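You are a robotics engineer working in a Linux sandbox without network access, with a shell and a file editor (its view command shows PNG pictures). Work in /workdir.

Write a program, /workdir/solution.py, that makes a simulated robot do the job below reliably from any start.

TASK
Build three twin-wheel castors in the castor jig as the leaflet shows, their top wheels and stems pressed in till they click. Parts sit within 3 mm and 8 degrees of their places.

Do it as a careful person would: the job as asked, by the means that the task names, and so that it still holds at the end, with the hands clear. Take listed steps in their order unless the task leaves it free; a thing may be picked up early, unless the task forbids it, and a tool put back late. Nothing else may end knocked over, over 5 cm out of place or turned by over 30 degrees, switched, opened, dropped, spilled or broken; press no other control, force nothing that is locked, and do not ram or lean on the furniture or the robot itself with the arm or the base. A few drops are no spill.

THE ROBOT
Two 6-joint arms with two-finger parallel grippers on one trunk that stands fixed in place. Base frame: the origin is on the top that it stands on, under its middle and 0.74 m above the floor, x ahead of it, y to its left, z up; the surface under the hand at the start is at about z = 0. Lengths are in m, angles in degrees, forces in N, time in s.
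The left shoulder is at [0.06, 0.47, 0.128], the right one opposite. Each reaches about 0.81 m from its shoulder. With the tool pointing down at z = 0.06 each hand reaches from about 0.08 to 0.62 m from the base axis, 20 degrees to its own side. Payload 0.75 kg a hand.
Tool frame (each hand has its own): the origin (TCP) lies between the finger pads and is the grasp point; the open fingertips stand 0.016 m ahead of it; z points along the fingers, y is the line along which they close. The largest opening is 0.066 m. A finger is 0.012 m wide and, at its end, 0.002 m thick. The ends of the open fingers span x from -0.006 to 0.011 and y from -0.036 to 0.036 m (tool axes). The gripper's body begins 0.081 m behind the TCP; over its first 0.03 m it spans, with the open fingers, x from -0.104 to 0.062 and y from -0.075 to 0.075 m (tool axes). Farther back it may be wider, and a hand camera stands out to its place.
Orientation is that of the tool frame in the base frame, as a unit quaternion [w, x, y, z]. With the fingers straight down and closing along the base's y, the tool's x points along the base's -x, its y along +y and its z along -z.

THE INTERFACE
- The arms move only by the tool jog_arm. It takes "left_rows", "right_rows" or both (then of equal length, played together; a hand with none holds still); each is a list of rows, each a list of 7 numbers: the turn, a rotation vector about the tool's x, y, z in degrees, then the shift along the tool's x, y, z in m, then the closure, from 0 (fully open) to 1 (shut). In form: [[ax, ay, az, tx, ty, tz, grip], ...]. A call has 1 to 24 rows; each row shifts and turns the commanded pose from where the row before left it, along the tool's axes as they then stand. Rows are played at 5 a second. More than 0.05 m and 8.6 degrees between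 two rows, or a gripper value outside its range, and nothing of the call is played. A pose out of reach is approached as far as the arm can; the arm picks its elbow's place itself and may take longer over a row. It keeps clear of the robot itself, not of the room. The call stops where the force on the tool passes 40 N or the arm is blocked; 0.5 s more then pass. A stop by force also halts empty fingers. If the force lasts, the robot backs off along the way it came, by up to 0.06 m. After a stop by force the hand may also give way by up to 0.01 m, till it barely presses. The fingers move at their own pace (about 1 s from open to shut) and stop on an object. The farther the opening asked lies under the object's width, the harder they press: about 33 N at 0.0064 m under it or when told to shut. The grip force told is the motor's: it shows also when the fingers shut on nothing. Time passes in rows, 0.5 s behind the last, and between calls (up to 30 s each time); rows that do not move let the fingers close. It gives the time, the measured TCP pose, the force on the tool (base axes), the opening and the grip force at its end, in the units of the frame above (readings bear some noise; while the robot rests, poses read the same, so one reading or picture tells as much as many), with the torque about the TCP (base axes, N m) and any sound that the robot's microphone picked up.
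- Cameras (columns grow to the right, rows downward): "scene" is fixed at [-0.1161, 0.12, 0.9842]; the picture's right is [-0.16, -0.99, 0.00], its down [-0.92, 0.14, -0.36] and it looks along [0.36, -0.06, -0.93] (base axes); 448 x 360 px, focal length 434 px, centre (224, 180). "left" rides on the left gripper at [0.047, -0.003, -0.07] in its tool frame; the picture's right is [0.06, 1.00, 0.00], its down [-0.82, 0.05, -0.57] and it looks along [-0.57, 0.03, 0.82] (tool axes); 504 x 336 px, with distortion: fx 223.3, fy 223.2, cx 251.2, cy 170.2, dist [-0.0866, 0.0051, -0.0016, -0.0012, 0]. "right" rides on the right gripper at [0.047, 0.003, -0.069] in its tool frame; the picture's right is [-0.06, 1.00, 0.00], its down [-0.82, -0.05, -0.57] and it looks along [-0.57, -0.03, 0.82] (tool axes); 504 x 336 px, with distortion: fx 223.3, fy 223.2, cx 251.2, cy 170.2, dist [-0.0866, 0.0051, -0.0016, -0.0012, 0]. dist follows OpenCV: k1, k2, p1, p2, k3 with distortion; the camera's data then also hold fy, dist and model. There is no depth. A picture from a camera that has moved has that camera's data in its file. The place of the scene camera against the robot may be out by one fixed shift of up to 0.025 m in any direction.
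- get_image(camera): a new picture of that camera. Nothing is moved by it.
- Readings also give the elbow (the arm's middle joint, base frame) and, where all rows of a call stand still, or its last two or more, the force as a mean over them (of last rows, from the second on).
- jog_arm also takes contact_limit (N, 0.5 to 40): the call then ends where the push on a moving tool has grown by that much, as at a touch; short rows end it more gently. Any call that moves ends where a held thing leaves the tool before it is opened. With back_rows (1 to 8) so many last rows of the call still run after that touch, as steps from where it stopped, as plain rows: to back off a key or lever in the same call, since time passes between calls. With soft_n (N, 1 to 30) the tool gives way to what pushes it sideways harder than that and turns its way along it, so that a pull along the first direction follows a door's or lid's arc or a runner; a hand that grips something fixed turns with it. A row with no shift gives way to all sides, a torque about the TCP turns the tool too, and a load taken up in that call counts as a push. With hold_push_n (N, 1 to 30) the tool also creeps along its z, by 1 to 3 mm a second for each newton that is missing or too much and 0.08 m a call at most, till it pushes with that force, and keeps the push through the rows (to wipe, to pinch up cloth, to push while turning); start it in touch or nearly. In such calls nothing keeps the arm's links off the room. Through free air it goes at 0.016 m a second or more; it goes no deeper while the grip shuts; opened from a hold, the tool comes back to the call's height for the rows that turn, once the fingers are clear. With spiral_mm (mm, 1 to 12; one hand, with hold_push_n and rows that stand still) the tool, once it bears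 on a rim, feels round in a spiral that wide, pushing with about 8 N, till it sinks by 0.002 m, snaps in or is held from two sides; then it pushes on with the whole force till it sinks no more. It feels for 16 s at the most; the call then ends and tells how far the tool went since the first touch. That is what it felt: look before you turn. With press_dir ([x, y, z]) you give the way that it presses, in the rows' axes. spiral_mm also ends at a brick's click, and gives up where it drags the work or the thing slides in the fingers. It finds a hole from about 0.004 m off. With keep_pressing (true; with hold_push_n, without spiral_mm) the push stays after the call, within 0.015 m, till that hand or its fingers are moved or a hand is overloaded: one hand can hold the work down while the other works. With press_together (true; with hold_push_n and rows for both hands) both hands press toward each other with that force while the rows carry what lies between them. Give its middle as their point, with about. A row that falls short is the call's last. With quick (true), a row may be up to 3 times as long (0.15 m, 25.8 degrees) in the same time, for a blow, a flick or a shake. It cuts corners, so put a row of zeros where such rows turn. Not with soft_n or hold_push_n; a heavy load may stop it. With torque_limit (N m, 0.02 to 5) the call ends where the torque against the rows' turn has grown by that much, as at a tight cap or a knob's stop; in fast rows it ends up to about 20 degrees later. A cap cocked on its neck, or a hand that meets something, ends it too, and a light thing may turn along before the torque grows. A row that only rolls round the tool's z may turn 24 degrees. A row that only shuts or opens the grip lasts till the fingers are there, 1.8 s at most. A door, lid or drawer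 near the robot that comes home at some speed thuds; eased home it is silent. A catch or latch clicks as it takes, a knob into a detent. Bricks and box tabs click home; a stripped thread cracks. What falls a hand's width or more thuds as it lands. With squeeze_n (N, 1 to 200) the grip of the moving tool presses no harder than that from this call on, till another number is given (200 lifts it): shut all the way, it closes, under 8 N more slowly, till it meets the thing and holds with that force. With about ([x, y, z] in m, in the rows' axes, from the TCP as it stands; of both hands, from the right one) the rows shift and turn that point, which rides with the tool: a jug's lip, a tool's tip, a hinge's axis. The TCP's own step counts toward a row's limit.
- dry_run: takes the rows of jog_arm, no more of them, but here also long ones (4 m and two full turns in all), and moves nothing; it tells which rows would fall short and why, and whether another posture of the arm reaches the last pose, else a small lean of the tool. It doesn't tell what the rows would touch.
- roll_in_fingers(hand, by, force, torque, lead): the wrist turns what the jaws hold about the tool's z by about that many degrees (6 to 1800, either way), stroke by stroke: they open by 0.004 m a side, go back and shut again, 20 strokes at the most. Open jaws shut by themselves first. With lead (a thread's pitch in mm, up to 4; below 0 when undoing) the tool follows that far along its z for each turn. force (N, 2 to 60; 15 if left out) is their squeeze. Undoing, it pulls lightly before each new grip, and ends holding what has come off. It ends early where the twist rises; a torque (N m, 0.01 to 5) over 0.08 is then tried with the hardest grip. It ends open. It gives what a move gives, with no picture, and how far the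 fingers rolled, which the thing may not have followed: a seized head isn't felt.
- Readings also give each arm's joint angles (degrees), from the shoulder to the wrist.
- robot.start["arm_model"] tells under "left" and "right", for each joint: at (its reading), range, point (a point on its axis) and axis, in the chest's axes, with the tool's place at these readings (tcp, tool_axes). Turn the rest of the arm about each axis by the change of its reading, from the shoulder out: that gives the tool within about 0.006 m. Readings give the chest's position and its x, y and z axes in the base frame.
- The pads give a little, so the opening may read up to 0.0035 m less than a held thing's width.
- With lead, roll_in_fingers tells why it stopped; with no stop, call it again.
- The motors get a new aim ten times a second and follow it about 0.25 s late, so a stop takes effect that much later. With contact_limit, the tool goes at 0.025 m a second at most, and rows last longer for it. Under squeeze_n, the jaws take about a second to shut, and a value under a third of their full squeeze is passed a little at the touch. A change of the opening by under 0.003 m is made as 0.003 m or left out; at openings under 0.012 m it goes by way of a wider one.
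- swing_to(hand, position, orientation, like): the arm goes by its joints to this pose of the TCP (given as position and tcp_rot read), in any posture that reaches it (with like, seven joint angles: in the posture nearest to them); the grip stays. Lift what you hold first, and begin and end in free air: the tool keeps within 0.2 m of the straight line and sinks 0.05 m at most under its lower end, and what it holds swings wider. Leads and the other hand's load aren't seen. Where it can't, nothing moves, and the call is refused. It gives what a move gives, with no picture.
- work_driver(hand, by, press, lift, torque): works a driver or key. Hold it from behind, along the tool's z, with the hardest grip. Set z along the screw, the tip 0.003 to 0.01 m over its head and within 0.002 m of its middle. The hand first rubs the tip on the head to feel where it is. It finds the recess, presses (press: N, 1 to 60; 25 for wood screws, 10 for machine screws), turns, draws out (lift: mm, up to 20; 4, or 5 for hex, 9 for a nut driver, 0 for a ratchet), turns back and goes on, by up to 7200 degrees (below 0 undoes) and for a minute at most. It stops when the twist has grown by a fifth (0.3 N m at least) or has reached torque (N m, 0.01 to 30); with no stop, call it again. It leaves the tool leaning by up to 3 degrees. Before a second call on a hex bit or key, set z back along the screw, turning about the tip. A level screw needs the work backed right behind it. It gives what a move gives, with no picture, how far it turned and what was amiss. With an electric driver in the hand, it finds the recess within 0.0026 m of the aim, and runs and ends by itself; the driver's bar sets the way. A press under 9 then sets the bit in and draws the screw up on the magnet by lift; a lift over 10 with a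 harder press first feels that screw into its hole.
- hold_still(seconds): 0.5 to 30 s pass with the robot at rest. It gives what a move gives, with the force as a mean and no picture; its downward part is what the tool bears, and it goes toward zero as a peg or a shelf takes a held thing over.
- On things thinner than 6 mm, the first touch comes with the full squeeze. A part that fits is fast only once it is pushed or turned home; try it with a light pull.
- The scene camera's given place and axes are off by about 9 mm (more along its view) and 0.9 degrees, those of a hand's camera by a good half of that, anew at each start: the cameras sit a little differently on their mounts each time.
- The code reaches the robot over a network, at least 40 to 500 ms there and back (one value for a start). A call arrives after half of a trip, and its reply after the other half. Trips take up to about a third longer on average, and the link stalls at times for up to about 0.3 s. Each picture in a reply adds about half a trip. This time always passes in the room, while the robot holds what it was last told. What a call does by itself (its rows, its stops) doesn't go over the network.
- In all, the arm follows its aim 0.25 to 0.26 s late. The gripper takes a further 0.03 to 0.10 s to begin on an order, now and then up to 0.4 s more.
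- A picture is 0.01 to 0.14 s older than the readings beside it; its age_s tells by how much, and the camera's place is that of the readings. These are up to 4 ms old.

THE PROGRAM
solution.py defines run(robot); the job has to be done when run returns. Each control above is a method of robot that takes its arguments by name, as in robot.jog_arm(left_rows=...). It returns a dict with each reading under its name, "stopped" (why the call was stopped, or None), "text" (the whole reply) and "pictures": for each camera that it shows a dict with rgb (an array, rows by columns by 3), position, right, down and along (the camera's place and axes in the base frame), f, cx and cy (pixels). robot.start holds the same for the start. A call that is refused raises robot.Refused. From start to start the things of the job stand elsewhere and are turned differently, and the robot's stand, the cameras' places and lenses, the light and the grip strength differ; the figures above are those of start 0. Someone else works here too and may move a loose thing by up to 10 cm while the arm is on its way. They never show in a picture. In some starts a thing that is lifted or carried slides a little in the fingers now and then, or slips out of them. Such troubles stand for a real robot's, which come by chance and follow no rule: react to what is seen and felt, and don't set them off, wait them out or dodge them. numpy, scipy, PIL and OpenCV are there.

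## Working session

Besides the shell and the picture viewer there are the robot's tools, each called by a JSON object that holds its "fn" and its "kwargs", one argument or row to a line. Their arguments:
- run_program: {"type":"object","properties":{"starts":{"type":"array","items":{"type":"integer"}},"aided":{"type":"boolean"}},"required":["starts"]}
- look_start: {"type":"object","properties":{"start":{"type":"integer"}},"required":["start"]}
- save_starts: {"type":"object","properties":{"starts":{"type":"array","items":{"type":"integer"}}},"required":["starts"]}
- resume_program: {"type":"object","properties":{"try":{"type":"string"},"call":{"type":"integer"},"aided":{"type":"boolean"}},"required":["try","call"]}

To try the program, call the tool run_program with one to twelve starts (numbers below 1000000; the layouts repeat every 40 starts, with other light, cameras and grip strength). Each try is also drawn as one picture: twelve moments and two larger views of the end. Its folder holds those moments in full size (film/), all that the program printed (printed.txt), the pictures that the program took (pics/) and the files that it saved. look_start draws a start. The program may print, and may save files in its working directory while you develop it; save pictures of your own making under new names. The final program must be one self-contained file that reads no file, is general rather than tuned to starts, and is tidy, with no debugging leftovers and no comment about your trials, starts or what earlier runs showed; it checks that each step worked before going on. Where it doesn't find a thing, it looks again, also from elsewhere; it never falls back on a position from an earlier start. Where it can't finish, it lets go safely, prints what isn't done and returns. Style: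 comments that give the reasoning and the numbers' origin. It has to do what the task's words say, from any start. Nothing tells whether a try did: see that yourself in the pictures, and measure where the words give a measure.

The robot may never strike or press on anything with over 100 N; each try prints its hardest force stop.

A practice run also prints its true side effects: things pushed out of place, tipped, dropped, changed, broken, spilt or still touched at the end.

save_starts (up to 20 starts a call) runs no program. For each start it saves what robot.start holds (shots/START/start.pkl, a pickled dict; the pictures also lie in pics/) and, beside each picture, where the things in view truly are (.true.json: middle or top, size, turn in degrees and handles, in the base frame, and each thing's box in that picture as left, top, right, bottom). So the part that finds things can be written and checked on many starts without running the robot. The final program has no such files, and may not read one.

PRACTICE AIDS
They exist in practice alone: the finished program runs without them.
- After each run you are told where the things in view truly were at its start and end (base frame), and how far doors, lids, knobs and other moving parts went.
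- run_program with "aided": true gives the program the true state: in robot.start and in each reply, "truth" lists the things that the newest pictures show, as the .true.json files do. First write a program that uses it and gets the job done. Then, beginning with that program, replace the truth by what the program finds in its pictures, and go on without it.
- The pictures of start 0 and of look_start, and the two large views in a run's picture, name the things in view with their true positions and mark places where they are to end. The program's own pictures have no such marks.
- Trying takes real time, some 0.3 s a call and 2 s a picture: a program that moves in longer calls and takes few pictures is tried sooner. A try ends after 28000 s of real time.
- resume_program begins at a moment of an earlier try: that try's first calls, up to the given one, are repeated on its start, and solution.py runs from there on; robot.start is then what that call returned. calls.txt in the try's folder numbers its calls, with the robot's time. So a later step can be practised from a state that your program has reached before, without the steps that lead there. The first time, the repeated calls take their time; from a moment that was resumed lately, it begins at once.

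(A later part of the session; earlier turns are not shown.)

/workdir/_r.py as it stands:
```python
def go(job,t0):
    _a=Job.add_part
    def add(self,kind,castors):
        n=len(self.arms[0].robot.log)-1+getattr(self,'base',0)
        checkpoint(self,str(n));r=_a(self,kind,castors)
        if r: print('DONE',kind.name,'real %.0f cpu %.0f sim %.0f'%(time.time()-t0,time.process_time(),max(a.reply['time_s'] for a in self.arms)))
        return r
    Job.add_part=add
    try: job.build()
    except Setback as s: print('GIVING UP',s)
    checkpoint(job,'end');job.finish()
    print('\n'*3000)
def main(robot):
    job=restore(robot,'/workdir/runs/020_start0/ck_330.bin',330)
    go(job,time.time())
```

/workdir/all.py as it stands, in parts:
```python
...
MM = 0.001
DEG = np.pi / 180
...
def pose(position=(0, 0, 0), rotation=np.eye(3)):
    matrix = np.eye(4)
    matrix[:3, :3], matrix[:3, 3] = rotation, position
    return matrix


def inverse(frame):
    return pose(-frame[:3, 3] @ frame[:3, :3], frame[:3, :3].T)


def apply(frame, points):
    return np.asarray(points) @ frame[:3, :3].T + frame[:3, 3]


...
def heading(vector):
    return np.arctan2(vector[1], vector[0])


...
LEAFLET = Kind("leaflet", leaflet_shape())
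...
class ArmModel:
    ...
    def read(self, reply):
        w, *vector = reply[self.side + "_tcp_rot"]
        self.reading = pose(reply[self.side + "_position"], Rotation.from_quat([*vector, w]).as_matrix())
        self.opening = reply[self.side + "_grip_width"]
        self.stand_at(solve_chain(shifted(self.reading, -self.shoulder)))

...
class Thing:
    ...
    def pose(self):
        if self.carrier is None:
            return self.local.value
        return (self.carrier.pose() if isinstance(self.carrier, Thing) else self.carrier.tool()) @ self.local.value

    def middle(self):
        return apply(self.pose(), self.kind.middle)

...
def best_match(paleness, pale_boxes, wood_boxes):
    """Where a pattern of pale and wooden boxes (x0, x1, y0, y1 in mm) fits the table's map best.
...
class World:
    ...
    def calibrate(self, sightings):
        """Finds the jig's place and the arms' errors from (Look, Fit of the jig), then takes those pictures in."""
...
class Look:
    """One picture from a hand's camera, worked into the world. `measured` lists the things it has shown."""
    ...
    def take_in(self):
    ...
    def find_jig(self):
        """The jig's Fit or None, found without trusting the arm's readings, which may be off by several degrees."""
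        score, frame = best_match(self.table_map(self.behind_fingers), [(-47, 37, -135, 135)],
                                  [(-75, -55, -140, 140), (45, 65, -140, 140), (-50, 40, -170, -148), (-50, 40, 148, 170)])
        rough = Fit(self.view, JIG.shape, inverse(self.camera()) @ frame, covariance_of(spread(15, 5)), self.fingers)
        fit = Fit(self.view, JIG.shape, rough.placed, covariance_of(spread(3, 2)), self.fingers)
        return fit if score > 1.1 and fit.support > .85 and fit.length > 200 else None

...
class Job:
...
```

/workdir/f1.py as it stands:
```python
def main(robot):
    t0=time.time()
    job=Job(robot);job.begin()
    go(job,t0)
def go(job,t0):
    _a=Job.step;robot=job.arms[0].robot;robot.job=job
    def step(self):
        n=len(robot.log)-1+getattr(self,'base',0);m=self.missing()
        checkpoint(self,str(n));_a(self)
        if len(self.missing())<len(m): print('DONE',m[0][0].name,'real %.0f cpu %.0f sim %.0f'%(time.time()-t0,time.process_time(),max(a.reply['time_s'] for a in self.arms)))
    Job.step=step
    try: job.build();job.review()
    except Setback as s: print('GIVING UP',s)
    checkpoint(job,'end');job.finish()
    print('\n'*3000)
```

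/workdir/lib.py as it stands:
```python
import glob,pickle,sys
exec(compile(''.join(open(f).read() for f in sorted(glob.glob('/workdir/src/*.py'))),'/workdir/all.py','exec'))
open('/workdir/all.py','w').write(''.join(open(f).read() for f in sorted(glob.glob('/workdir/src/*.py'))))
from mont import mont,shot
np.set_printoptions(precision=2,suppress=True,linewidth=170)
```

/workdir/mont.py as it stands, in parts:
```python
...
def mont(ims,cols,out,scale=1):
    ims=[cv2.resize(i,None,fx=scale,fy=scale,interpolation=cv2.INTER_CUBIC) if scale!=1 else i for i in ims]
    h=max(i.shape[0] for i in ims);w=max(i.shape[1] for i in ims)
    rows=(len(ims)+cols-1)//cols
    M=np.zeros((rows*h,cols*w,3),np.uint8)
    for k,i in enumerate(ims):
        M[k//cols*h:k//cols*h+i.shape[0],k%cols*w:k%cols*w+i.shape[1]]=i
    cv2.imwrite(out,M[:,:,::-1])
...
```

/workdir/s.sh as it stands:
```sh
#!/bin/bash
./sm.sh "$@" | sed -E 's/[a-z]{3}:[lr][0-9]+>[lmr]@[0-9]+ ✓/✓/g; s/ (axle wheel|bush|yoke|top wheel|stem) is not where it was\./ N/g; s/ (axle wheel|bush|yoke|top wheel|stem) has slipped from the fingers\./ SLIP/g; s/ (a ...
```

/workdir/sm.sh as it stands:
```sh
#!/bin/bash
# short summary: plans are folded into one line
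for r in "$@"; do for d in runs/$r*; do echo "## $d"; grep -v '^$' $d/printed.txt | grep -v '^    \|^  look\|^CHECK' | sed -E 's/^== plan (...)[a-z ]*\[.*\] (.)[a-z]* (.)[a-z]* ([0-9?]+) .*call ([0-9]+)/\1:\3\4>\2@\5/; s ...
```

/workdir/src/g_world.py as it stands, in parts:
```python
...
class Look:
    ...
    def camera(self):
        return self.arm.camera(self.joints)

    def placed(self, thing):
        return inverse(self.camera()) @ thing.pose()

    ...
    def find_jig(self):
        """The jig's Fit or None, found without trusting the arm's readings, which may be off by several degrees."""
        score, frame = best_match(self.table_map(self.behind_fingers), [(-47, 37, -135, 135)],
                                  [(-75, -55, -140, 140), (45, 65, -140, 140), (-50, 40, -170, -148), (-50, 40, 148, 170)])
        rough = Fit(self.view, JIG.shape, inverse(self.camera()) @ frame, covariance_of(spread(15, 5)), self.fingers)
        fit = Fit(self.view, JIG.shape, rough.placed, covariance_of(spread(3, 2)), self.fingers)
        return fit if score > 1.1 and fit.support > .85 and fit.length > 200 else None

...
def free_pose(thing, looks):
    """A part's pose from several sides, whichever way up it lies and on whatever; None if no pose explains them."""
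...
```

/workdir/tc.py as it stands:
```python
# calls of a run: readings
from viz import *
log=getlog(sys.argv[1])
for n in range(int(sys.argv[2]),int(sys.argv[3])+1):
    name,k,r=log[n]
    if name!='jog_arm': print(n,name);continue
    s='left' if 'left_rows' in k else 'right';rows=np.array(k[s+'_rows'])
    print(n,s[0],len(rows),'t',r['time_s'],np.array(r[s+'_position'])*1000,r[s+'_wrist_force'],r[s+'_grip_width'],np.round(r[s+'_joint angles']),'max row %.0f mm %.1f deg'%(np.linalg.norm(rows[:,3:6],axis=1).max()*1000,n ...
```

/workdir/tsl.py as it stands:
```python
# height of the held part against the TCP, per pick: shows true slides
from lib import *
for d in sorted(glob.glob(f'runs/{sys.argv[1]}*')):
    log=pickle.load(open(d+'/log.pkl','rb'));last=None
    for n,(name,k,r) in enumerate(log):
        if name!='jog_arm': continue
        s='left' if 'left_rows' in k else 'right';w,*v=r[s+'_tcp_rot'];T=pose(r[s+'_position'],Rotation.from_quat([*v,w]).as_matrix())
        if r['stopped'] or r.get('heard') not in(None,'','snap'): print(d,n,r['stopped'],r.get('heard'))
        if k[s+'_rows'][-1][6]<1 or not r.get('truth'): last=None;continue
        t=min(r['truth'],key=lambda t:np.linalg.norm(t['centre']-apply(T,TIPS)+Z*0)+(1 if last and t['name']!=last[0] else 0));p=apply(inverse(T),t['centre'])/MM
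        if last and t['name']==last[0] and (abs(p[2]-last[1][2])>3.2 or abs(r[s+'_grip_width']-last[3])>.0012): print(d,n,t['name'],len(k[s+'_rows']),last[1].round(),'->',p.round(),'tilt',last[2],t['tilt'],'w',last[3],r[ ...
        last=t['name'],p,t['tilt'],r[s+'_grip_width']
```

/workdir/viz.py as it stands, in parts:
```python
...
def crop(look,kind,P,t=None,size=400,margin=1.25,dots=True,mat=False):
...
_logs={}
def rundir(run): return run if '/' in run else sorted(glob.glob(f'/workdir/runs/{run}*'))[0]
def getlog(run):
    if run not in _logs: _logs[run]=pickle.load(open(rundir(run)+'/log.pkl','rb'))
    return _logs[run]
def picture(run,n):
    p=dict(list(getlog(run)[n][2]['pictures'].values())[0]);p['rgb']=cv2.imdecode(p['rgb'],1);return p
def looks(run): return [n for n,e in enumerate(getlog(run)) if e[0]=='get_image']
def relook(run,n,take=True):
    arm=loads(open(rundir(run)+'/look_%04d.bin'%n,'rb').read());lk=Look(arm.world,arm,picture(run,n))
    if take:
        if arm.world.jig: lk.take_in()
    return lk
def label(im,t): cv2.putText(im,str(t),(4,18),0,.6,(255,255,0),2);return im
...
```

```bash
cd /workdir && sed -i 's/s\/✓ \/✓\/g/s\/✓ \/✓\/g; s\/(left|right) arm was stopped in row [0-9]+ [^0-9]*([0-9]+) N .the readings are from [a-z]*\/STOP\\2\/g; s\/Setback: no [a-z ]* can be taken where it lies.\/NOWAY\/g/' s.sh; W=3000 ./s.sh 026_start25 | cut -c230-; python tsl.py 026_start25 | cut -c1-100 | head -4; python tc.py 026_start25 404 412 | cut -c1-220
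```

```text
z52,e372) STOP60 STOP54 STOP50 STOP51 STOP51 STOP55 STOP51 STOP49 STOP54 STOP52 STOP52 STOP49 EX@455(none/0,z52,e320) EX@466(none/0,z52,e303) EX@470(none/0,z52,e302) EX@474(none/0,z52,e303) EX@489(0/0,z8,e2) top:r1>l@499 miss22 miss11 miss19 miss10 miss14 miss16 miss7 miss12 top wheel has not gone in. T@603 chk1 EX@619(0/0,z8,e2) ✓ste:r0>r@655 stem has not gone in. T@695 chk1 EX@715(83/97,z8,e2) ste:r0>m@724 DROP@747 SLIP EX@751(none/90,z21,e491) EX@761(none/90,z21,e591) EX@770(none/90,z21,e417) STOP61  EX@798(none/90,z21,e485) EX@811(none/90,z21,e314) EX@823(none/90,z21,e402) EX@837(none/90,z21,e792) EX@849(none/90,z21,e975) EX@859(none/90,z21,e766) EX@871(none/90,z21,e991) EX@888(83a/97,z13,e1) ste:r0>m@901 STOP40 ste:r0>m@913 WAY ste:r1>r@916 right hand is far from where it should be. ✓ste:r1>m@983 DROP@1002 SLIP STOP46 t EX@1013(none/91,z34,e402) EX@1026(none/91,z34,e241) EX@1038(none/91,z34,e404) EX@1052(99a/91,z34,e248) NOWAY EX@1067(none/97,z13,e12) EX@1077(84a/97,z13,e2) EX@1086(83/97,z8,e3) EX@1095(none/91,z34,e612) ste:r1>m@1106 right hand is far from where it should be. right hand is far from where it should be. ✓NOWAY EX@1182(83a/97,z13,e1) NOWAY EX@1193(84a/97,z13,e1) NOWAY EX@1204(83a/97,z13,e1) NOWAY EX@1215(83a/97,z13,e1) NOWAY EX@1226(84a/97,z13,e2) NOWAY EX@1237(83a/97,z13,e1) NOWAY EX@1248(83a/97,z13,e1) NOWAY EX@1259(84a/97,z13,e2) NOWAY EX@1270(83a/97,z13,e1) NOWAY EX@1281(83a/97,z13,e2) NOWAY EX@1292(82a/97,z13,e1) NOWAY EX@1303(83a/97,z13,e1) NOWAY EX@1314(84a/97,z13,e2) NOWAY EX@1325(83a/97,z13,e1) NOWAY EX@1336(83a/97,z13,e2) NOWAY EX@1347(83a/97,z13,e1) NOWAY EX@1358(84a/97,z13,e2) NOWAY EX@1369(83a/97,z13,e2) NOWAY EX@1380(84a/97,z13,e2) NOWAY EX@1391(83a/97,z13,e1) NOWAY EX@1402(83a/97,z13,e1) NOWAY EX@1413(83a/97,z13,e1) NOWAY EX@1424(83a/97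,z13,e1) NOWAY GIVING UP the work does not get on Not done: the stem of the left castor. 
runs/026_start25 99 None thud
runs/026_start25 391 None thud
runs/026_start25 393 brass bush 22 [ 5. -3. 54.] -> [-42. 353. 285.] tilt 0 0 w 0.0 0.0
runs/026_start25 409 stopped in row 10 (right hand): the force on the tool passed its limit at 60 N 
404 get_image
405 r 17 t 716.4 [253.5 -18.3 310.7] [-4.3, -11.5, -9.1] 0.066 [69. 19.  0. 50. -5. 94. 24.] max row 35 mm 1.4 deg 
406 get_image
407 r 19 t 721.4 [ 574.  -238.    89.1] [-4.7, 4.9, 16.7] 0.065 [23. 46.  0. 44.  3. 88. -8.] max row 41 mm 2.7 deg 
408 get_image
409 r 14 t 724.4 [ 565.2 -258.6   95.8] [-7.9, -3.1, -2.0] 0.0648 [ 16.  42.   0.  53.  19.  85. -66.] max row 34 mm 6.7 deg stopped in row 10 (right hand): the force on the tool passed
410 r 5 t 726.0 [ 565.7 -258.4   97.3] [6.9, 1.6, -2.4] 0.0654 [ 16.  42.   0.  53.  18.  85. -66.] max row 16 mm 1.9 deg 
411 r 13 t 729.3 [ 576.5 -232.2   93.5] [-12.5, 1.0, 8.5] 0.0652 [24. 47.  0. 42.  3. 88. -7.] max row 9 mm 6.9 deg 
412 get_image
```

```bash
cd /workdir && python viz.py 026_start25 f395 f406 f408 && python - <<'E'
from viz import *
lk=relook('026_start25',408);w=lk.world
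print(w.leaflet and (w.leaflet.middle()/MM, heading(w.leaflet.pose()[:3,0])/DEG, w.leaflet.pose()[:3,3]/MM))
E
tail -1 runs/026_start25/calls.txt; grep -n "look 39[0-9]\|look 40[0-9]" runs/026_start25/printed.txt | cut -c1-80
```

```text
(array([818.93, 369.1 , 133.11]), np.float64(0.5516094352910192), array([722.74, 368.14,   0.38]))
1433 3015.7 s jog_arm
294:  look 395 left ji le ax* yo* yo* to* to* 
295:  look 397 left ji le 
297:  look 399 left ji ax* yo* yo* yo* st to* to* st st 
298:  look 402 right ji le ax* 
299:  look 404 right ji le yo* yo* yo* to* to* 
301:  look 406 right ji le ax* yo* to* 
302:  look 408 right  
```

View /workdir/v/a.png

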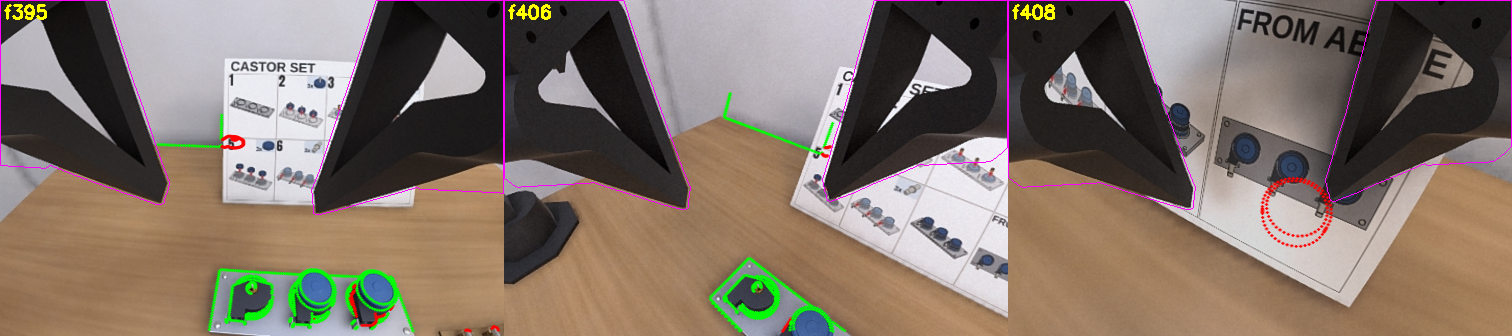

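```bash
cd /workdir && cat c8.py | head -30; ls runs | tail -30 | tr '\n' ' '; du -sh runs; df -h . | tail -1
```

```text
# offline replay of the survey and the first looks, with the jig's surprise at each
from c4 import *
def one(r):
    d,_,st=r;jig=pose([round((st[0]+.068)/.005)*.005,round((st[1]+.2605)/.05)*.05,0])
    rb=FakeRobot(d);job=Job(rb);log=getlog(d);o=[];S=[];w=job.world;ns=looks(d)
    for n in range(1,ns[min(len(ns)-1,22)]+1):
        name,k,rep=log[n]
        if name=='get_image':
            a=job.arms[k['camera']=='right'];lk=Look(w,a,picture(d,n))
            if not w.jig:
                f=lk.find_jig();S+=[(lk,f)] if f else []
                if n==ns[5]: w.calibrate(S);o.append(str((change_between(jig,w.jig.pose())/spread(1,1))[[0,1,5]].round(1))+' %d'%len(w.things))
            else:
                f,j=lk.fit(w.jig)
                if f.length>50: o.append('%.0f'%f.surprise+('(%.1f)'%f.support if f.support<.9 else ''))
                lk.follow(w.jig)
        else: job.arms[(k.get('hand') or ('left' if 'left_rows' in k else 'right'))=='right'].read(rep)
    return d[-7:]+' '+' '.join(o)+str((change_between(jig,w.jig.pose())/spread(1,1))[[0,1,5]].round(1))
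if __name__=='__main__':
    for l in Pool(2).map(one,R,1): print(l)
022_start17 022_start4 022_start5 022_start6 022_start9 023_start1 023_start10 023_start4 023_start5 023_start8 023_start9 024_start11 024_start12 024_start13 024_start14 024_start15 024_start16 024_start18 024_start19 024_start20 024_start21 024_start3 024_start7 025_start22 025_start24 025_start26 026_start23 026_start25 026_start27 026_start29 3.5G	runs
/dev/vda        252G  5.1G   77G   7% /
```

```bash
cd /workdir && cat > sv.py <<'E'
# offline replay of the opening survey
from viz import *
from viz import _logs
from multiprocessing import Pool
class FakeRobot:
    def __init__(s,d): s.start=getlog(d)[0][2]
def survey(d,upto=6):
    job=Job(FakeRobot(d));log=getlog(d);S=[];w=job.world;ns=looks(d);L=[]
    first=int([l for l in open(d+'/printed.txt') if l.startswith('== plan') or l.startswith('DROP')][0].split('call')[-1].split()[0].replace('DROP','40'))
    for n in range(1,min(first,ns[upto-1]+1)):
        name,k,rep=log[n]
        if name=='get_image':
            a=job.arms[k['camera']=='right'];lk=Look(w,a,picture(d,n));L.append(lk)
            if not w.jig:
                f=lk.find_jig();S+=[(lk,f)] if f else []
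                if len(S)==6: w.calibrate(S)
            else: lk.take_in()
        else: job.arms[(k.get('hand') or ('left' if 'left_rows' in k else 'right'))=='right'].read(rep)
    T=log[0][2].get('truth');_logs.clear()
    return job,L,T
RUNS=sorted(glob.glob('runs/02[3-6]*'))
def one(d):
    job,L,T=survey(d);w=job.world;t=[t for t in T if t['name']=='leaflet'][0]
    score,frame=best_match(w.paleness, [(5, 40, -200, 200)],[(-35, -8, -200, 200), (0, 30, -275, -230), (0, 30, 230, 275)])
    im=np.uint8(np.dstack([w.paleness*127+127]*3))[::-1,::-1].copy()
    return d[-7:]+' %.2f %s %s'%(score,((apply(frame,LEAFLET.middle)-t['centre'])/MM).round(),w.leaflet and ((w.leaflet.middle()-t['centre'])/MM).round()),label(cv2.resize(im,None,fx=.6,fy=.6),d[-2:])
if __name__=='__main__':
    r=Pool(2).map(one,RUNS,1)
    for l,_ in r: print(l)
    mont([i for _,i in r[-8:]],4,'v/a.png')
E
python sv.py
```

```text
_start1 2.00 [-2. 13. -1.] [ 0. -3.  0.]
start10 2.00 [ 3. -4. -1.] [ 8. -3. -0.]
_start4 2.00 [-7. 12. -1.] [-1. -1. -0.]
_start5 2.00 [  1. -18.  -1.] [ 7. -2. -0.]
_start8 1.97 [-9. 16. -1.] [-5.  3.  1.]
_start9 2.00 [-5.  9. -1.] [-0. -3.  1.]
start11 2.00 [-6.  8. -1.] [-1.  5. -0.]
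start12 2.00 [ 3. -4. -1.] [4. 3. 0.]
start13 2.00 [ -5. -19.  -1.] [ 0. -6. -0.]
start14 2.00 [-8. 13. -1.] [-5. -2.  1.]
start15 2.00 [ 4. -4. -1.] [ 8.  9. -0.]
start16 2.00 [ -2. -17.  -1.] [ 0. -1. -0.]
start18 0.00 [-640. -775.   -1.] None
start19 2.00 [-3. -7. -1.] [ 4.  4. -0.]
start20 2.00 [-2.  5. -1.] [5. 3. 0.]
start21 2.00 [-10. -13.  -1.] [-3. -1. -0.]
_start3 2.00 [  0. -18.  -1.] [ 2. -5. -0.]
_start7 2.00 [-3. -9. -1.] [0. 4. 0.]
start22 2.00 [-3. -5. -1.] [3. 1. 0.]
start24 2.00 [-0. 14. -1.] [   2. -102.   -0.]
start26 1.95 [ 3. -7. -1.] [9. 2. 0.]
start23 2.00 [ -4. -18.  -1.] [ 3. -4. -0.]
start25 2.00 [ -1. -12.  -1.] [223. 466.  -0.]
start27 2.00 [-9. -1. -1.] [-2. -1.  0.]
start29 2.00 [  3. -13.  -1.] [ 1.  4. -0.]
```

View /workdir/v/a.png

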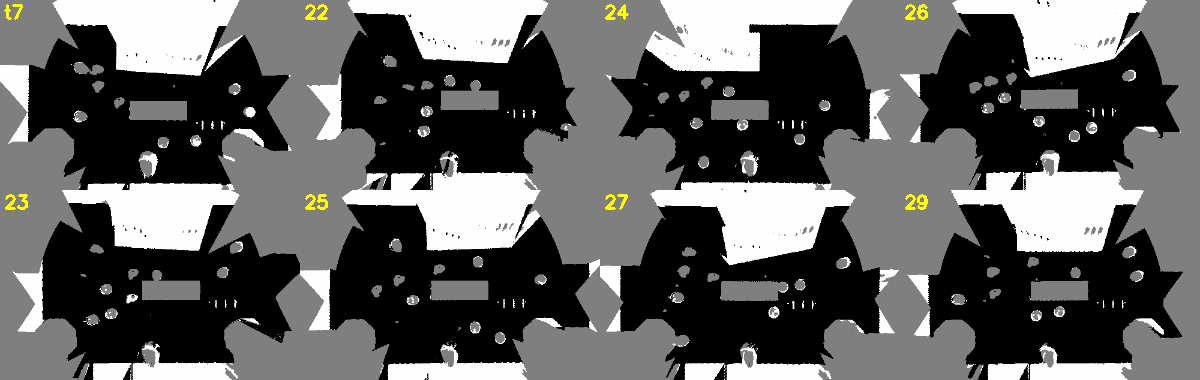

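```bash
cd /workdir && sed -i 's/self.table_map(self.behind_fingers)/self.table_map()/' src/g_world.py && python sv.py; cat > exv.py <<'E'
from ex import *
ims=[]
for a in sys.argv[1:]:
    dots=a[0]=='+';r,n=a.strip('+').split(':');thing,L,t=load(rundir(r)+'/ex_%04d.bin'%int(n));k=thing.kind;lib.INFO=[]
    fr=free_pose(thing,L) if dots else None
    if fr is None: fr=k.placed(t['centre'] if t else thing.middle(),np.eye(3));dots=False
    ims+=[label(crop(l,k,inverse(l.camera())@fr,thing,165,1.3,dots),'%s %s'%(n,t and t['tilt'])) for l in L]+[np.zeros((165,165,3),np.uint8)]*(4-len(L))
mont(ims,8,'v/a.png')
E
python exv.py 026_start23:231 026_start23:370 026_start23:330 026_start23:358 026_start25:110 026_start25:132 026_start27:167 026_start27:306 026_start29:205 026_start29:336 026_start27:395 026_start29:294
```

```text
t1 [ 0 -3] 6 33333 | 10 [ 5 -4] 10 33333 | t4 [-2 -1] 12 33333 | t5 [ 2 -3] 12 33333 | t8 [-6  6] 16 33333 | t9 [-1 -3] 9 33333 | 11 [-3  1] 14 33333 | 12 [3 1] 6 33333 | 13 [-3 -6] 12 33333 | 14 [-4 -3] 7 33333 | 15 [4 4] 10 33333 | 16 [-4 -2] 16 43323 | 18 [-1 -1] 8 32333 | 19 [0 3] 16 43323 | 20 [1 1] 12 33333 | 21 [-7 -2] 12 33333 | t3 [ 0 -6] 10 33333 | t7 [-1  2] 6 33333 | 22 [-1 -1] 14 53303 | 24 [ 0 -1] 12 33333 | 26 [4 1] 14 43323 | 23 [-2 -8] 16 32333 | 25 [1 0] 9 33333 | 27 [-4 -3] 7 33333 | 29 [0 1] 6 33333
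```

View /workdir/v/a.png

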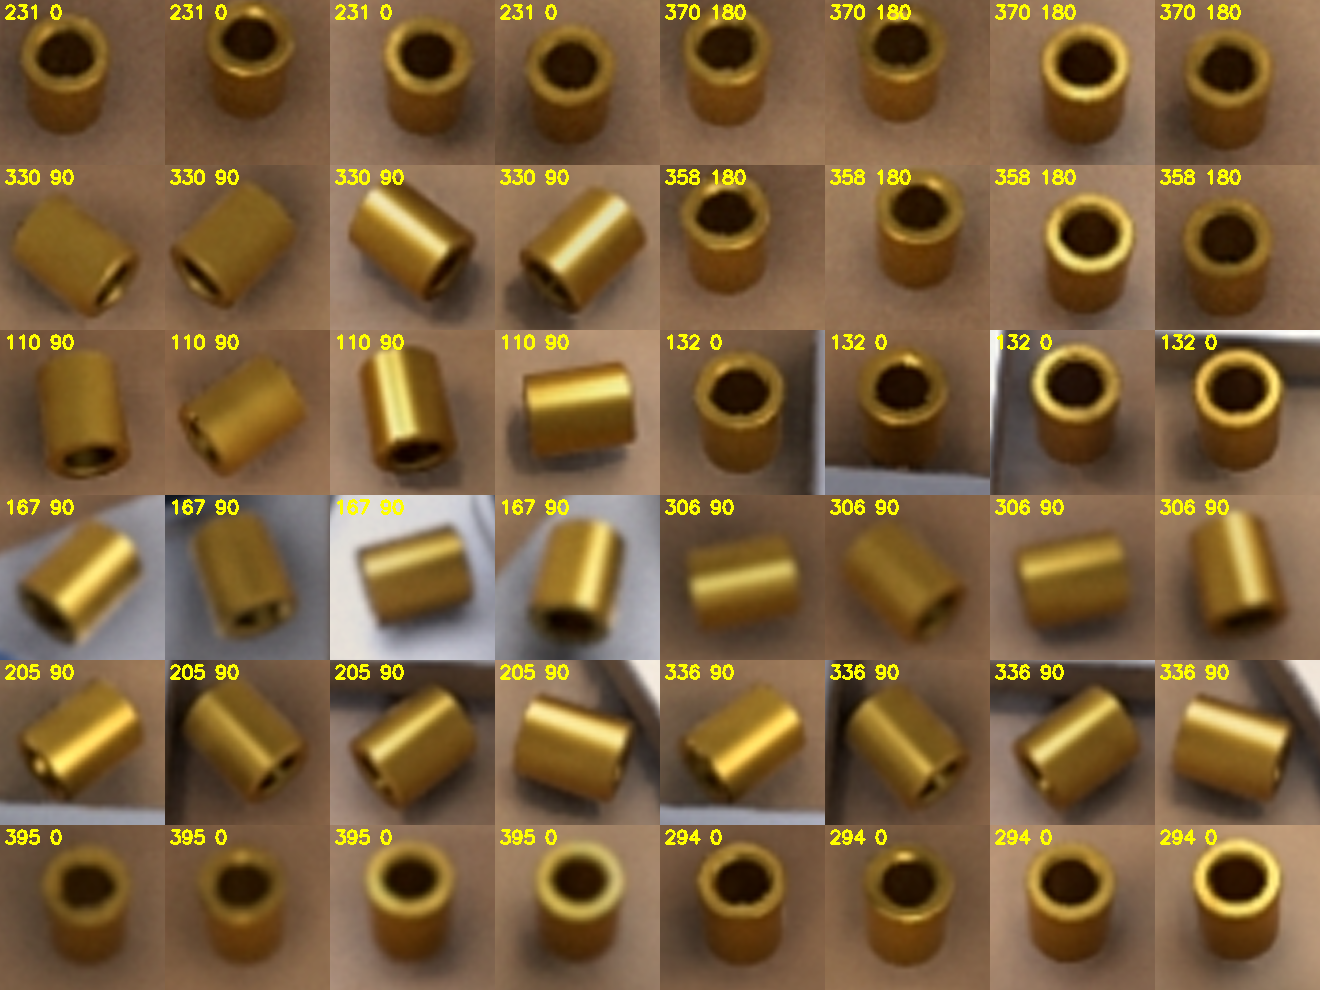

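```bash
cd /workdir && ls && wc -l src/*.py && cat mk.sh s.sh rs.sh && cat src/a_*.py src/b_*.py src/c_*.py
```

```text
__pycache__
_r.py
all.py
ba.pkl
ba.py
ba2.pkl
c1.pkl
c1.py
c2.pkl
c2.py
c3.py
c4.py
c5.py
c6.py
c7.py
c8.py
cal0.py
cam0.py
d1.py
dev0.py
devtail.py
drop.py
e1.py
e2.py
e3.py
e4.py
e5.py
e6.py
e7.py
e8.py
e9.py
ed.py
ex.py
exv.py
f1.py
grid.py
k1.pkl
k1.py
k2.py
k3.py
k4.py
k5.py
k6.py
kin1.py
kin2.py
kin3.py
lay.py
lib.py
mk.sh
mont.py
o1.pkl
o1.txt
o2.pkl
o2.txt
pics
plot.py
poses0.pkl
pp.sh
r1.py
rk.py
rs.sh
runs
s.sh
shapes_dev.py
shots
sm.sh
sn.sh
solution.py
src
src_bak1
src_bak2
src_bak3
st1.py
start0
stemfits.pkl
sv.py
t1.py
t10.py
t11.py
t12.py
t13.py
t2.py
t3.py
t4.py
t5.py
t6.py
t7.py
t8.py
t9.py
tc.py
tp.py
ts.py
tsl.py
tt.py
v
v1.py
v2.py
v3.py
v4.py
v5.py
v6.py
viz.py
    69 src/a_geometry.py
   106 src/b_shapes.py
   186 src/c_parts.py
   163 src/d_view.py
    96 src/e_filter.py
   102 src/f_kinematics.py
   384 src/g_world.py
   149 src/h_arm.py
   223 src/i_planner.py
   479 src/j_job.py
  1957 total
#!/bin/bash
cat src/*.py devtail.py $1 > solution.py; python -m py_compile solution.py
#!/bin/bash
./sm.sh "$@" | sed -E 's/[a-z]{3}:[lr][0-9]+>[lmr]@[0-9]+ ✓/✓/g; s/ (axle wheel|bush|yoke|top wheel|stem) is not where it was\./ N/g; s/ (axle wheel|bush|yoke|top wheel|stem) has slipped from the fingers\./ SLIP/g; s/ (axle wheel|bush|yoke|top wheel|stem) has to be taken another way\./ WAY/g; s/fingers have not closed well on the [a-z ]*\./GRIP/g; s/✓ /✓/g; s/(left|right) arm was stopped in row [0-9]+ [^0-9]*([0-9]+) N .the readings are from [a-z]*/STOP\2/g; s/Setback: no [a-z ]* can be taken where it lies./NOWAY/g' | cut -c1-${W:-900}
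#!/bin/bash
# rs.sh RUNDIR CALL [extra.py]: build a solution that resumes from a checkpoint
(sed -n '/^def go/,$p' f1.py; sed "s/RUN/$1/; s/CALL/$2/g" ${3:-r1.py}) > _r.py; ./mk.sh _r.py
import itertools

import cv2
import numpy as np
from scipy.ndimage import gaussian_filter1d
from scipy.spatial import ConvexHull
from scipy.spatial.transform import Rotation

MM = 0.001
DEG = np.pi / 180
X, Y, Z = np.eye(3)


# ---------------------------------------------------------------------------------------------
# Poses are 4 x 4 matrices. A small change of a pose is (shift, rotation vector) in its own axes.
# ---------------------------------------------------------------------------------------------

def turn(vector):
    return cv2.Rodrigues(np.asarray(vector, float))[0]


def turn_vector(rotation):
    return Rotation.from_matrix(rotation).as_rotvec()


def pose(position=(0, 0, 0), rotation=np.eye(3)):
    matrix = np.eye(4)
    matrix[:3, :3], matrix[:3, 3] = rotation, position
    return matrix


def inverse(frame):
    return pose(-frame[:3, 3] @ frame[:3, :3], frame[:3, :3].T)


def apply(frame, points):
    return np.asarray(points) @ frame[:3, :3].T + frame[:3, 3]


def shifted(frame, shift):
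    """The pose moved along the base's axes."""
    return pose(frame[:3, 3] + shift, frame[:3, :3])


def changed(frame, change):
    return frame @ pose(change[:3], turn(change[3:]))


def change_between(first, second):
    step = inverse(first) @ second
    return np.r_[step[:3, 3], turn_vector(step[:3, :3])]


def unit(vectors):
    return vectors / (np.linalg.norm(vectors, axis=-1, keepdims=True) + 1e-12)


def heading(vector):
    return np.arctan2(vector[1], vector[0])


def wrapped(angle):
    return (angle + np.pi) % (2 * np.pi) - np.pi


def turn_onto(first, second):
    """The shortest rotation that takes one unit vector to another."""
    axis = np.cross(first, second)
    return turn(unit(axis) * np.arctan2(np.linalg.norm(axis), first @ second))


# ---------------------------------------------------------------------------------------------
# Shapes: the edges by which a thing is measured in a picture, and the solids by which it hides.
# ---------------------------------------------------------------------------------------------

# Materials, which are also the kinds of edges. An edge may as well be merely BRIGHT inside, or EITHER brighter or darker.
BLUE, BRASS, DARK, PALE, BRIGHT, EITHER, WOOD = range(7)


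class Shape:
    """Built from sizes in mm, kept in m.

    Polished steel looks like the table wherever it mirrors the table. Of a `polished` shape only
    the faces count that mirror the room, from its -x down to 14 degrees under the horizon.
    """

    def __init__(self, polished=False):
        self.polished = polished
        # A row of `edges`: point, tangent, the normals of the two faces that meet there,
        # the kind as an outline, the kind as a crease (-1: not used), the length it stands for.
        self.edges = np.zeros((0, 15))
        self.tubes = []
        self.solids = []
        self.corners = []

    def _add(self, points, tangents, face_a, face_b, outline, crease, length):
        columns = np.broadcast_arrays(points * MM, tangents, face_a, face_b, [outline, crease, length * MM])
        self.edges = np.vstack([self.edges, np.hstack(columns)])

    def line(self, start, end, face_a, face_b, count, outline=-1, crease=-1):
        start, end = np.array(start, float), np.array(end, float)
        along = (np.arange(count)[:, None] + .75) / (count + .5)
        self._add(start + along * (end - start), unit(end - start), face_a, face_b, outline, crease,
                  np.linalg.norm(end - start) / count)

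    def circle(self, radius, z, slopes, outline=-1, crease=-1, centre=(0, 0)):
        """`slopes`: where the two faces look, in degrees (0 outward, 90 up, 180 inward)."""
        out = self.spokes(int(12 + 1.5 * radius))
        faces = [out * np.cos(slope * DEG) + Z * np.sin(slope * DEG) for slope in slopes]
        self._add(out * radius + [*centre, z], np.cross(Z, out), *faces, outline, crease, 2 * np.pi * radius / len(out))

    def lathe(self, profile, outline):
        """A convex body turned round the z axis; `profile` holds (radius, z) from the bottom up."""
        sides = list(zip(profile, profile[1:]))
        slopes = [-90] + [np.arctan2(low[0] - high[0], high[1] - low[1]) / DEG for low, high in sides] + [90]
        for (radius, z), *pair in zip(profile, slopes, slopes[1:]):
            self.circle(radius, z, pair, outline)
        for (radius, bottom), (next_radius, top) in sides:
            if radius == next_radius and top - bottom > 5:  # a tube's outline depends on where it is seen from
                self.tubes.append((radius * MM, np.arange(bottom + 1.5, top - 1, 2) * MM, outline))
        self.solid(np.vstack([self.spokes(20) * radius + Z * z for radius, z in profile]))

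    def solid(self, corners):
        corners = np.array(corners, float) * MM
        self.corners.append(corners)
        self.solids.append(np.unique(ConvexHull(corners).equations.round(7), axis=0))

    def prism(self, polygon, bottom, top):
        self.solid([(x, y, z) for x, y in polygon for z in (bottom, top)])

    @staticmethod
    def spokes(count):
        angles = np.arange(count) * 2 * np.pi / count
        return np.stack([np.cos(angles), np.sin(angles), 0 * angles], 1)

    def edges_seen_from(self, eye):
        """Points, tangents, outward directions, kinds (-1: not to be seen) and lengths."""
        points, tangents, face_a, face_b, rest = np.split(self.edges, 5, axis=1)
        sight = unit(eye - points)

        def shows(face):
            facing = (sight * face).sum(1)
            return (facing > 0) & ((2 * facing * face[:, 0] < sight[:, 0] + .25) | (not self.polished))

        sees_a, sees_b = shows(face_a), shows(face_b)
        kinds = np.where(sees_a & sees_b, rest[:, 1], np.where(sees_a | sees_b, rest[:, 0], -1))
        seen, other = np.where(sees_a[:, None], [face_a, face_b], [face_b, face_a])
        outward = other - seen * (seen * other).sum(1, keepdims=True)
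        rows = [np.c_[points, tangents, outward, kinds, rest[:, 2]]]
        for radius, heights, kind in self.tubes:
            middle, half_width = heading(eye), np.arccos(min(1, radius / (np.hypot(*eye[:2]) + 1e-9)))
            if self.polished:
                middle, half_width = np.pi + wrapped(middle - np.pi) / 2, 52 * DEG
            for angle in (middle - half_width, middle + half_width):
                out = np.array([np.cos(angle), np.sin(angle), 0])
                rows.append([[*(out * radius + Z * z), *Z, *out, kind if half_width > .3 else -1, heights[1] - heights[0]]
                             for z in heights])
        rows = np.vstack(rows)
        return rows[:, :3], rows[:, 3:6], rows[:, 6:9], rows[:, 9].astype(int), rows[:, 10]

    def hides(self, eye, points, margin):
        """Which lines of sight pass through a solid that is `margin` larger on all sides."""
        hidden = np.zeros(len(points), bool)
        for faces in self.solids:
            at_eye = faces[:, :3] @ eye + faces[:, 3] - margin
            slope = (points - eye) @ faces[:, :3].T + 1e-12
            crossing = -at_eye / slope
            enters = np.where(slope < 0, crossing, 0).max(1)
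            leaves = np.where(slope > 0, crossing, 1).min(1)
            hidden |= np.maximum(enters, 0) < np.minimum(leaves, 1)
        return hidden

    def distances(self, points):
        """From each point to the nearest solid: below zero inside, and a little short off a corner."""
        return np.min([(points @ faces[:, :3].T + faces[:, 3]).max(1) for faces in self.solids], axis=0)


# ---------------------------------------------------------------------------------------------
# The things of the job. Their sizes (mm) are measured from close pictures of the parts.
# ---------------------------------------------------------------------------------------------

NESTS = np.array([85, 0, -85]) * MM  # along the jig's y, from the robot's left to its right
PLATE_TOP = 11.8 * MM
PIN_TOP = 41.8 * MM                  # above the axle wheel's foot


def outline_of(polygon):
    """Each side of a counter-clockwise polygon as start, end and outward normal."""
    return [(a, b, unit(np.array([b[1] - a[1], a[0] - b[0], 0]))) for a, b in zip(polygon, polygon[1:] + polygon[:1])]


def rectangle(x_range, y_range):
    return [(x_range[i], y_range[j]) for i, j in ((0, 0), (1, 0), (1, 1), (0, 1))]


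def wheel_shape(height, recess, pin=False):
    shape = Shape()
    shape.lathe([(23.5, 0), (24.85, 1.4), (24.85, height - .85), (24, height)], BLUE)
    shape.circle(recess, height, (90, 180), EITHER, EITHER)
    if pin:
        shape.lathe([(3.9, 13), (3.9, 40.6), (2.7, PIN_TOP / MM)], EITHER)
    return shape


def bush_shape():
    shape = Shape()
    shape.lathe([(6.85, .4), (6.85, 15), (5.5, 16.4)], BRASS)
    shape.circle(4.5, 16.4, (90, 180), EITHER, EITHER)
    return shape


def yoke_shape():
    """The origin is under the middle of the bore, and the socket looks along -x."""
    shape, top = Shape(), 15.9
    arc = [(27.8 * np.cos(angle * DEG), 27.8 * np.sin(angle * DEG)) for angle in range(180, 271, 15)]
    polygon = [(-37.7, 27.3), (-37.8, 8.8), (-26.9, 7.25), *arc, (7.1, -26.7), (12.9, -.15), (11.3, 8.1), (1.8, 27.35)]
    sides = outline_of(polygon)
    for start, end, normal in sides:
        count = int(np.hypot(*np.subtract(end, start)) / 2.4)
        shape.line((*start, top), (*end, top), Z, normal, count, DARK)
        shape.line((*start, .5), (*end, .5), -Z, normal, count, DARK)
    for corner in (0, 1, 10, 13):
        shape.line((*polygon[corner], 0), (*polygon[corner], top), sides[corner - 1][2], sides[corner][2], 6, DARK)
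    shape.circle(7.5, top, (90, 180), EITHER, EITHER)
    shape.prism(polygon[2:], 0, top)
    shape.prism(polygon[:3] + polygon[-1:], 0, top)
    return shape


def stem_shape():
    """The origin is the middle, and z points to the plain end, which goes into the socket."""
    shape = Shape(polished=True)
    shape.lathe([(3.5, -20.6), (5.25, -18.85), (5.25, 1.7)], PALE)
    shape.lathe([(8, .65), (8, 2.7)], EITHER)
    shape.lathe([(4.75, 1.7), (4.75, 18.85), (3, 20.6)], PALE)
    return shape


def stem_ends():
    """Between the fingers a stem mirrors the hand. Its far end and the near end's chamfer stay bright."""
    shape = Shape()
    for end in (-1, 1):
        for radius, z, *faces in ((4.5, 19.2, -X, end * Z), (5.05, 18.9, -X, -end * Z), (3.2, 20.9, unit(end * Z - .2 * X), X)):
            shape.line((-radius, -2.6, end * z), (-radius, 2.6, end * z), *faces, 5, BRIGHT)
    return shape


def jig_shape():
    """The origin is on the table under the middle nest, and the posts stand towards -x."""
    shape, top, plate = Shape(), 11.6, rectangle((-49.8, 39.65), (-139.7, 139.7))
    for start, end, normal in outline_of(plate):
        count = int(np.hypot(*np.subtract(end, start)) / 3.5)
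        shape.line((*start, top), (*end, top), Z, normal, count, PALE, PALE)
        shape.line((*start, .7), (*end, .7), -Z, normal, count // 2, EITHER)
    shape.prism(plate, 0, top)
    for y in NESTS / MM:
        shape.circle(29.9, 17.9, (90, 0), EITHER, EITHER, (0, y))
        shape.circle(27.15, 17.9, (90, 180), EITHER, EITHER, (0, y))
        shape.circle(29.9, top, (-90, 0), EITHER, -1, (0, y))
        shape.circle(25.7, top, (-90, 180), EITHER, -1, (0, y))
        for y_range in ((y + 5.8, y + 7.6), (y + 28.6, y + 32)):
            post = rectangle((-37.8, -31.5), y_range)
            sides = outline_of(post)
            for corner in range(4):
                shape.line((*post[corner], 14), (*post[corner], 31), sides[corner - 1][2], sides[corner][2], 6, EITHER)
            shape.prism(post, top, 36)
    return shape


def cradle_shape():
    """A stem's share of the wooden rack. It has the table's colour, so it is placed by its stem, not measured."""
    shape = Shape()
    shape.prism(rectangle((-25, 25), (-35, 35)), 0, 5)
    for x_range in ((-17, -13.5), (13.5, 17)):
        shape.prism(rectangle(x_range, (-9, 9)), 0, 22.5)
    return shape


def leaflet_shape():
    """A card that leans back on a prop. The origin is the middle of its foot, and it faces -x."""
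    shape, face = Shape(), unit(np.array([-265, 0, 135]))
    shape.line((0, -210, 0), (0, 210, 0), face, -Z, 50, PALE)
    for y in (-210, 210):
        shape.line((0, y, 0), (45, y, 88), face, unit(np.sign(y) * Y - 9 * face), 15, PALE)
    shape.solid([(x, y, z) for x, z in ((0, 0), (135, 265), (193, 0)) for y in (-210, 210)])
    return shape


def finger_shape(side):
    """A wedge in the tool's axes, as it stands when shut, with the slide that carries it."""
    shape, mirror = Shape(), np.array([1, side, 1])

    def corner(behind_tip, camera_side, outer):
        return mirror * [8.2 + .21 * behind_tip if camera_side else -1.8 - .353 * behind_tip,
                         2 + .42 * behind_tip if outer else .1 * behind_tip, 16 - behind_tip]

    shape.line(corner(0, 0, 0), corner(46, 0, 0), -side * Y, -X, 30, DARK)
    shape.line(corner(0, 1, 0), corner(0, 0, 0), -side * Y, Z, 6, DARK)
    shape.line(corner(0, 1, 1), corner(26, 1, 1), X, mirror * [0, .8, .6], 20, DARK, DARK)
    shape.solid([corner(*choice) for choice in itertools.product((0, 85), (0, 1), (0, 1))])
    shape.solid([mirror * choice for choice in itertools.product((0, 20), (14, 38), (-27, -60))])
    return shape


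def robot_furniture():
    """The camera's mast and the two arms' feet."""
    shape = Shape()
    for x, y, radius, top in [(0, 0, 55, 30), (0, 0, 28, 600)] + [(60, y, *size) for y in (-470, 470) for size in ((115, 25), (80, 200))]:
        shape.prism(Shape.spokes(12)[:, :2] * radius + [x, y], 0, top)
    return shape


class Kind:
    """A part's `rests` are the poses in which it lies ready, up to a turn about the vertical: first as it
    is laid out, last as it is set down. If it has fallen, its axis may have any of `tilts`."""

    def __init__(self, name, shape, colour=None, rests=(), tilts=(0, 20, 40), symmetric=True, when_held=None):
        self.name, self.shape, self.colour, self.symmetric = name, shape, colour, symmetric
        self.rests, self.tilts, self.when_held = rests, np.array(tilts) * DEG, when_held or shape
        corners = np.vstack(shape.corners)
        self.corners, self.height = corners, corners[:, 2].max()
        self.middle = (corners.min(0) + corners.max(0)) / 2
        self.radius = np.linalg.norm(corners - self.middle, axis=1).max()

    def placed(self, middle, rotation):
        return pose(middle - rotation @ self.middle, rotation)

    def rest_near(self, frame):
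        """The rest that a measured pose stands for, or None if the part lies askew or on something else."""
        for rest in self.rests:
            axis = 2 if rest[2, 2] < .5 else 0
            middle = np.r_[apply(frame, self.middle)[:2], apply(rest, self.middle)[2]]
            level = self.placed(middle, turn(Z * heading(frame[:3, axis])) @ rest[:3, :3])
            if self.agree(frame, level, 3 * MM, 12 * DEG):
                return level
        return None

    def agree(self, first, second, distance, angle):
        between = turn_onto(first[:3, 2], second[:3, 2]) if self.symmetric else first[:3, :3].T @ second[:3, :3]
        return (np.linalg.norm(apply(first, self.middle) - apply(second, self.middle)) < distance
                and np.linalg.norm(turn_vector(between)) < angle and first[:3, 2] @ second[:3, 2] > 0)

    def attitudes(self):
        """Rotations that cover the ways in which a fallen part may lie, some 20 degrees apart."""
        for tilt in self.tilts:
            for way in np.linspace(0, 2 * np.pi, int(17 * np.sin(tilt)) + 1, endpoint=False):
                for spin in [0] if self.symmetric else np.arange(0, 360, 20) * DEG:
                    yield turn(Z * way) @ turn(Y * tilt) @ turn(Z * spin)


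IN_RACK = pose(Z * 21.4 * MM, turn(Y * 90 * DEG))
OFF_RACK = pose(Z * 7.8 * MM, turn(Y * 83 * DEG))  # a stem on the table rests on its collar and its tail
AXLE_WHEEL = Kind("axle wheel", wheel_shape(14.8, 21, pin=True), BLUE, [pose()])
SNAP_WHEEL = Kind("top wheel", wheel_shape(14.2, 21.9), BLUE, [pose()])
BUSH = Kind("bush", bush_shape(), BRASS, [pose()], range(0, 181, 30))
YOKE = Kind("yoke", yoke_shape(), DARK, [pose()], symmetric=False)
STEM = Kind("stem", stem_shape(), PALE, [IN_RACK, OFF_RACK], (60, 85, 110), when_held=stem_ends())
JIG = Kind("jig", jig_shape())
CRADLE = Kind("cradle", cradle_shape())
LEAFLET = Kind("leaflet", leaflet_shape())
FINGERS = {side: finger_shape(side) for side in (-1, 1)}
```

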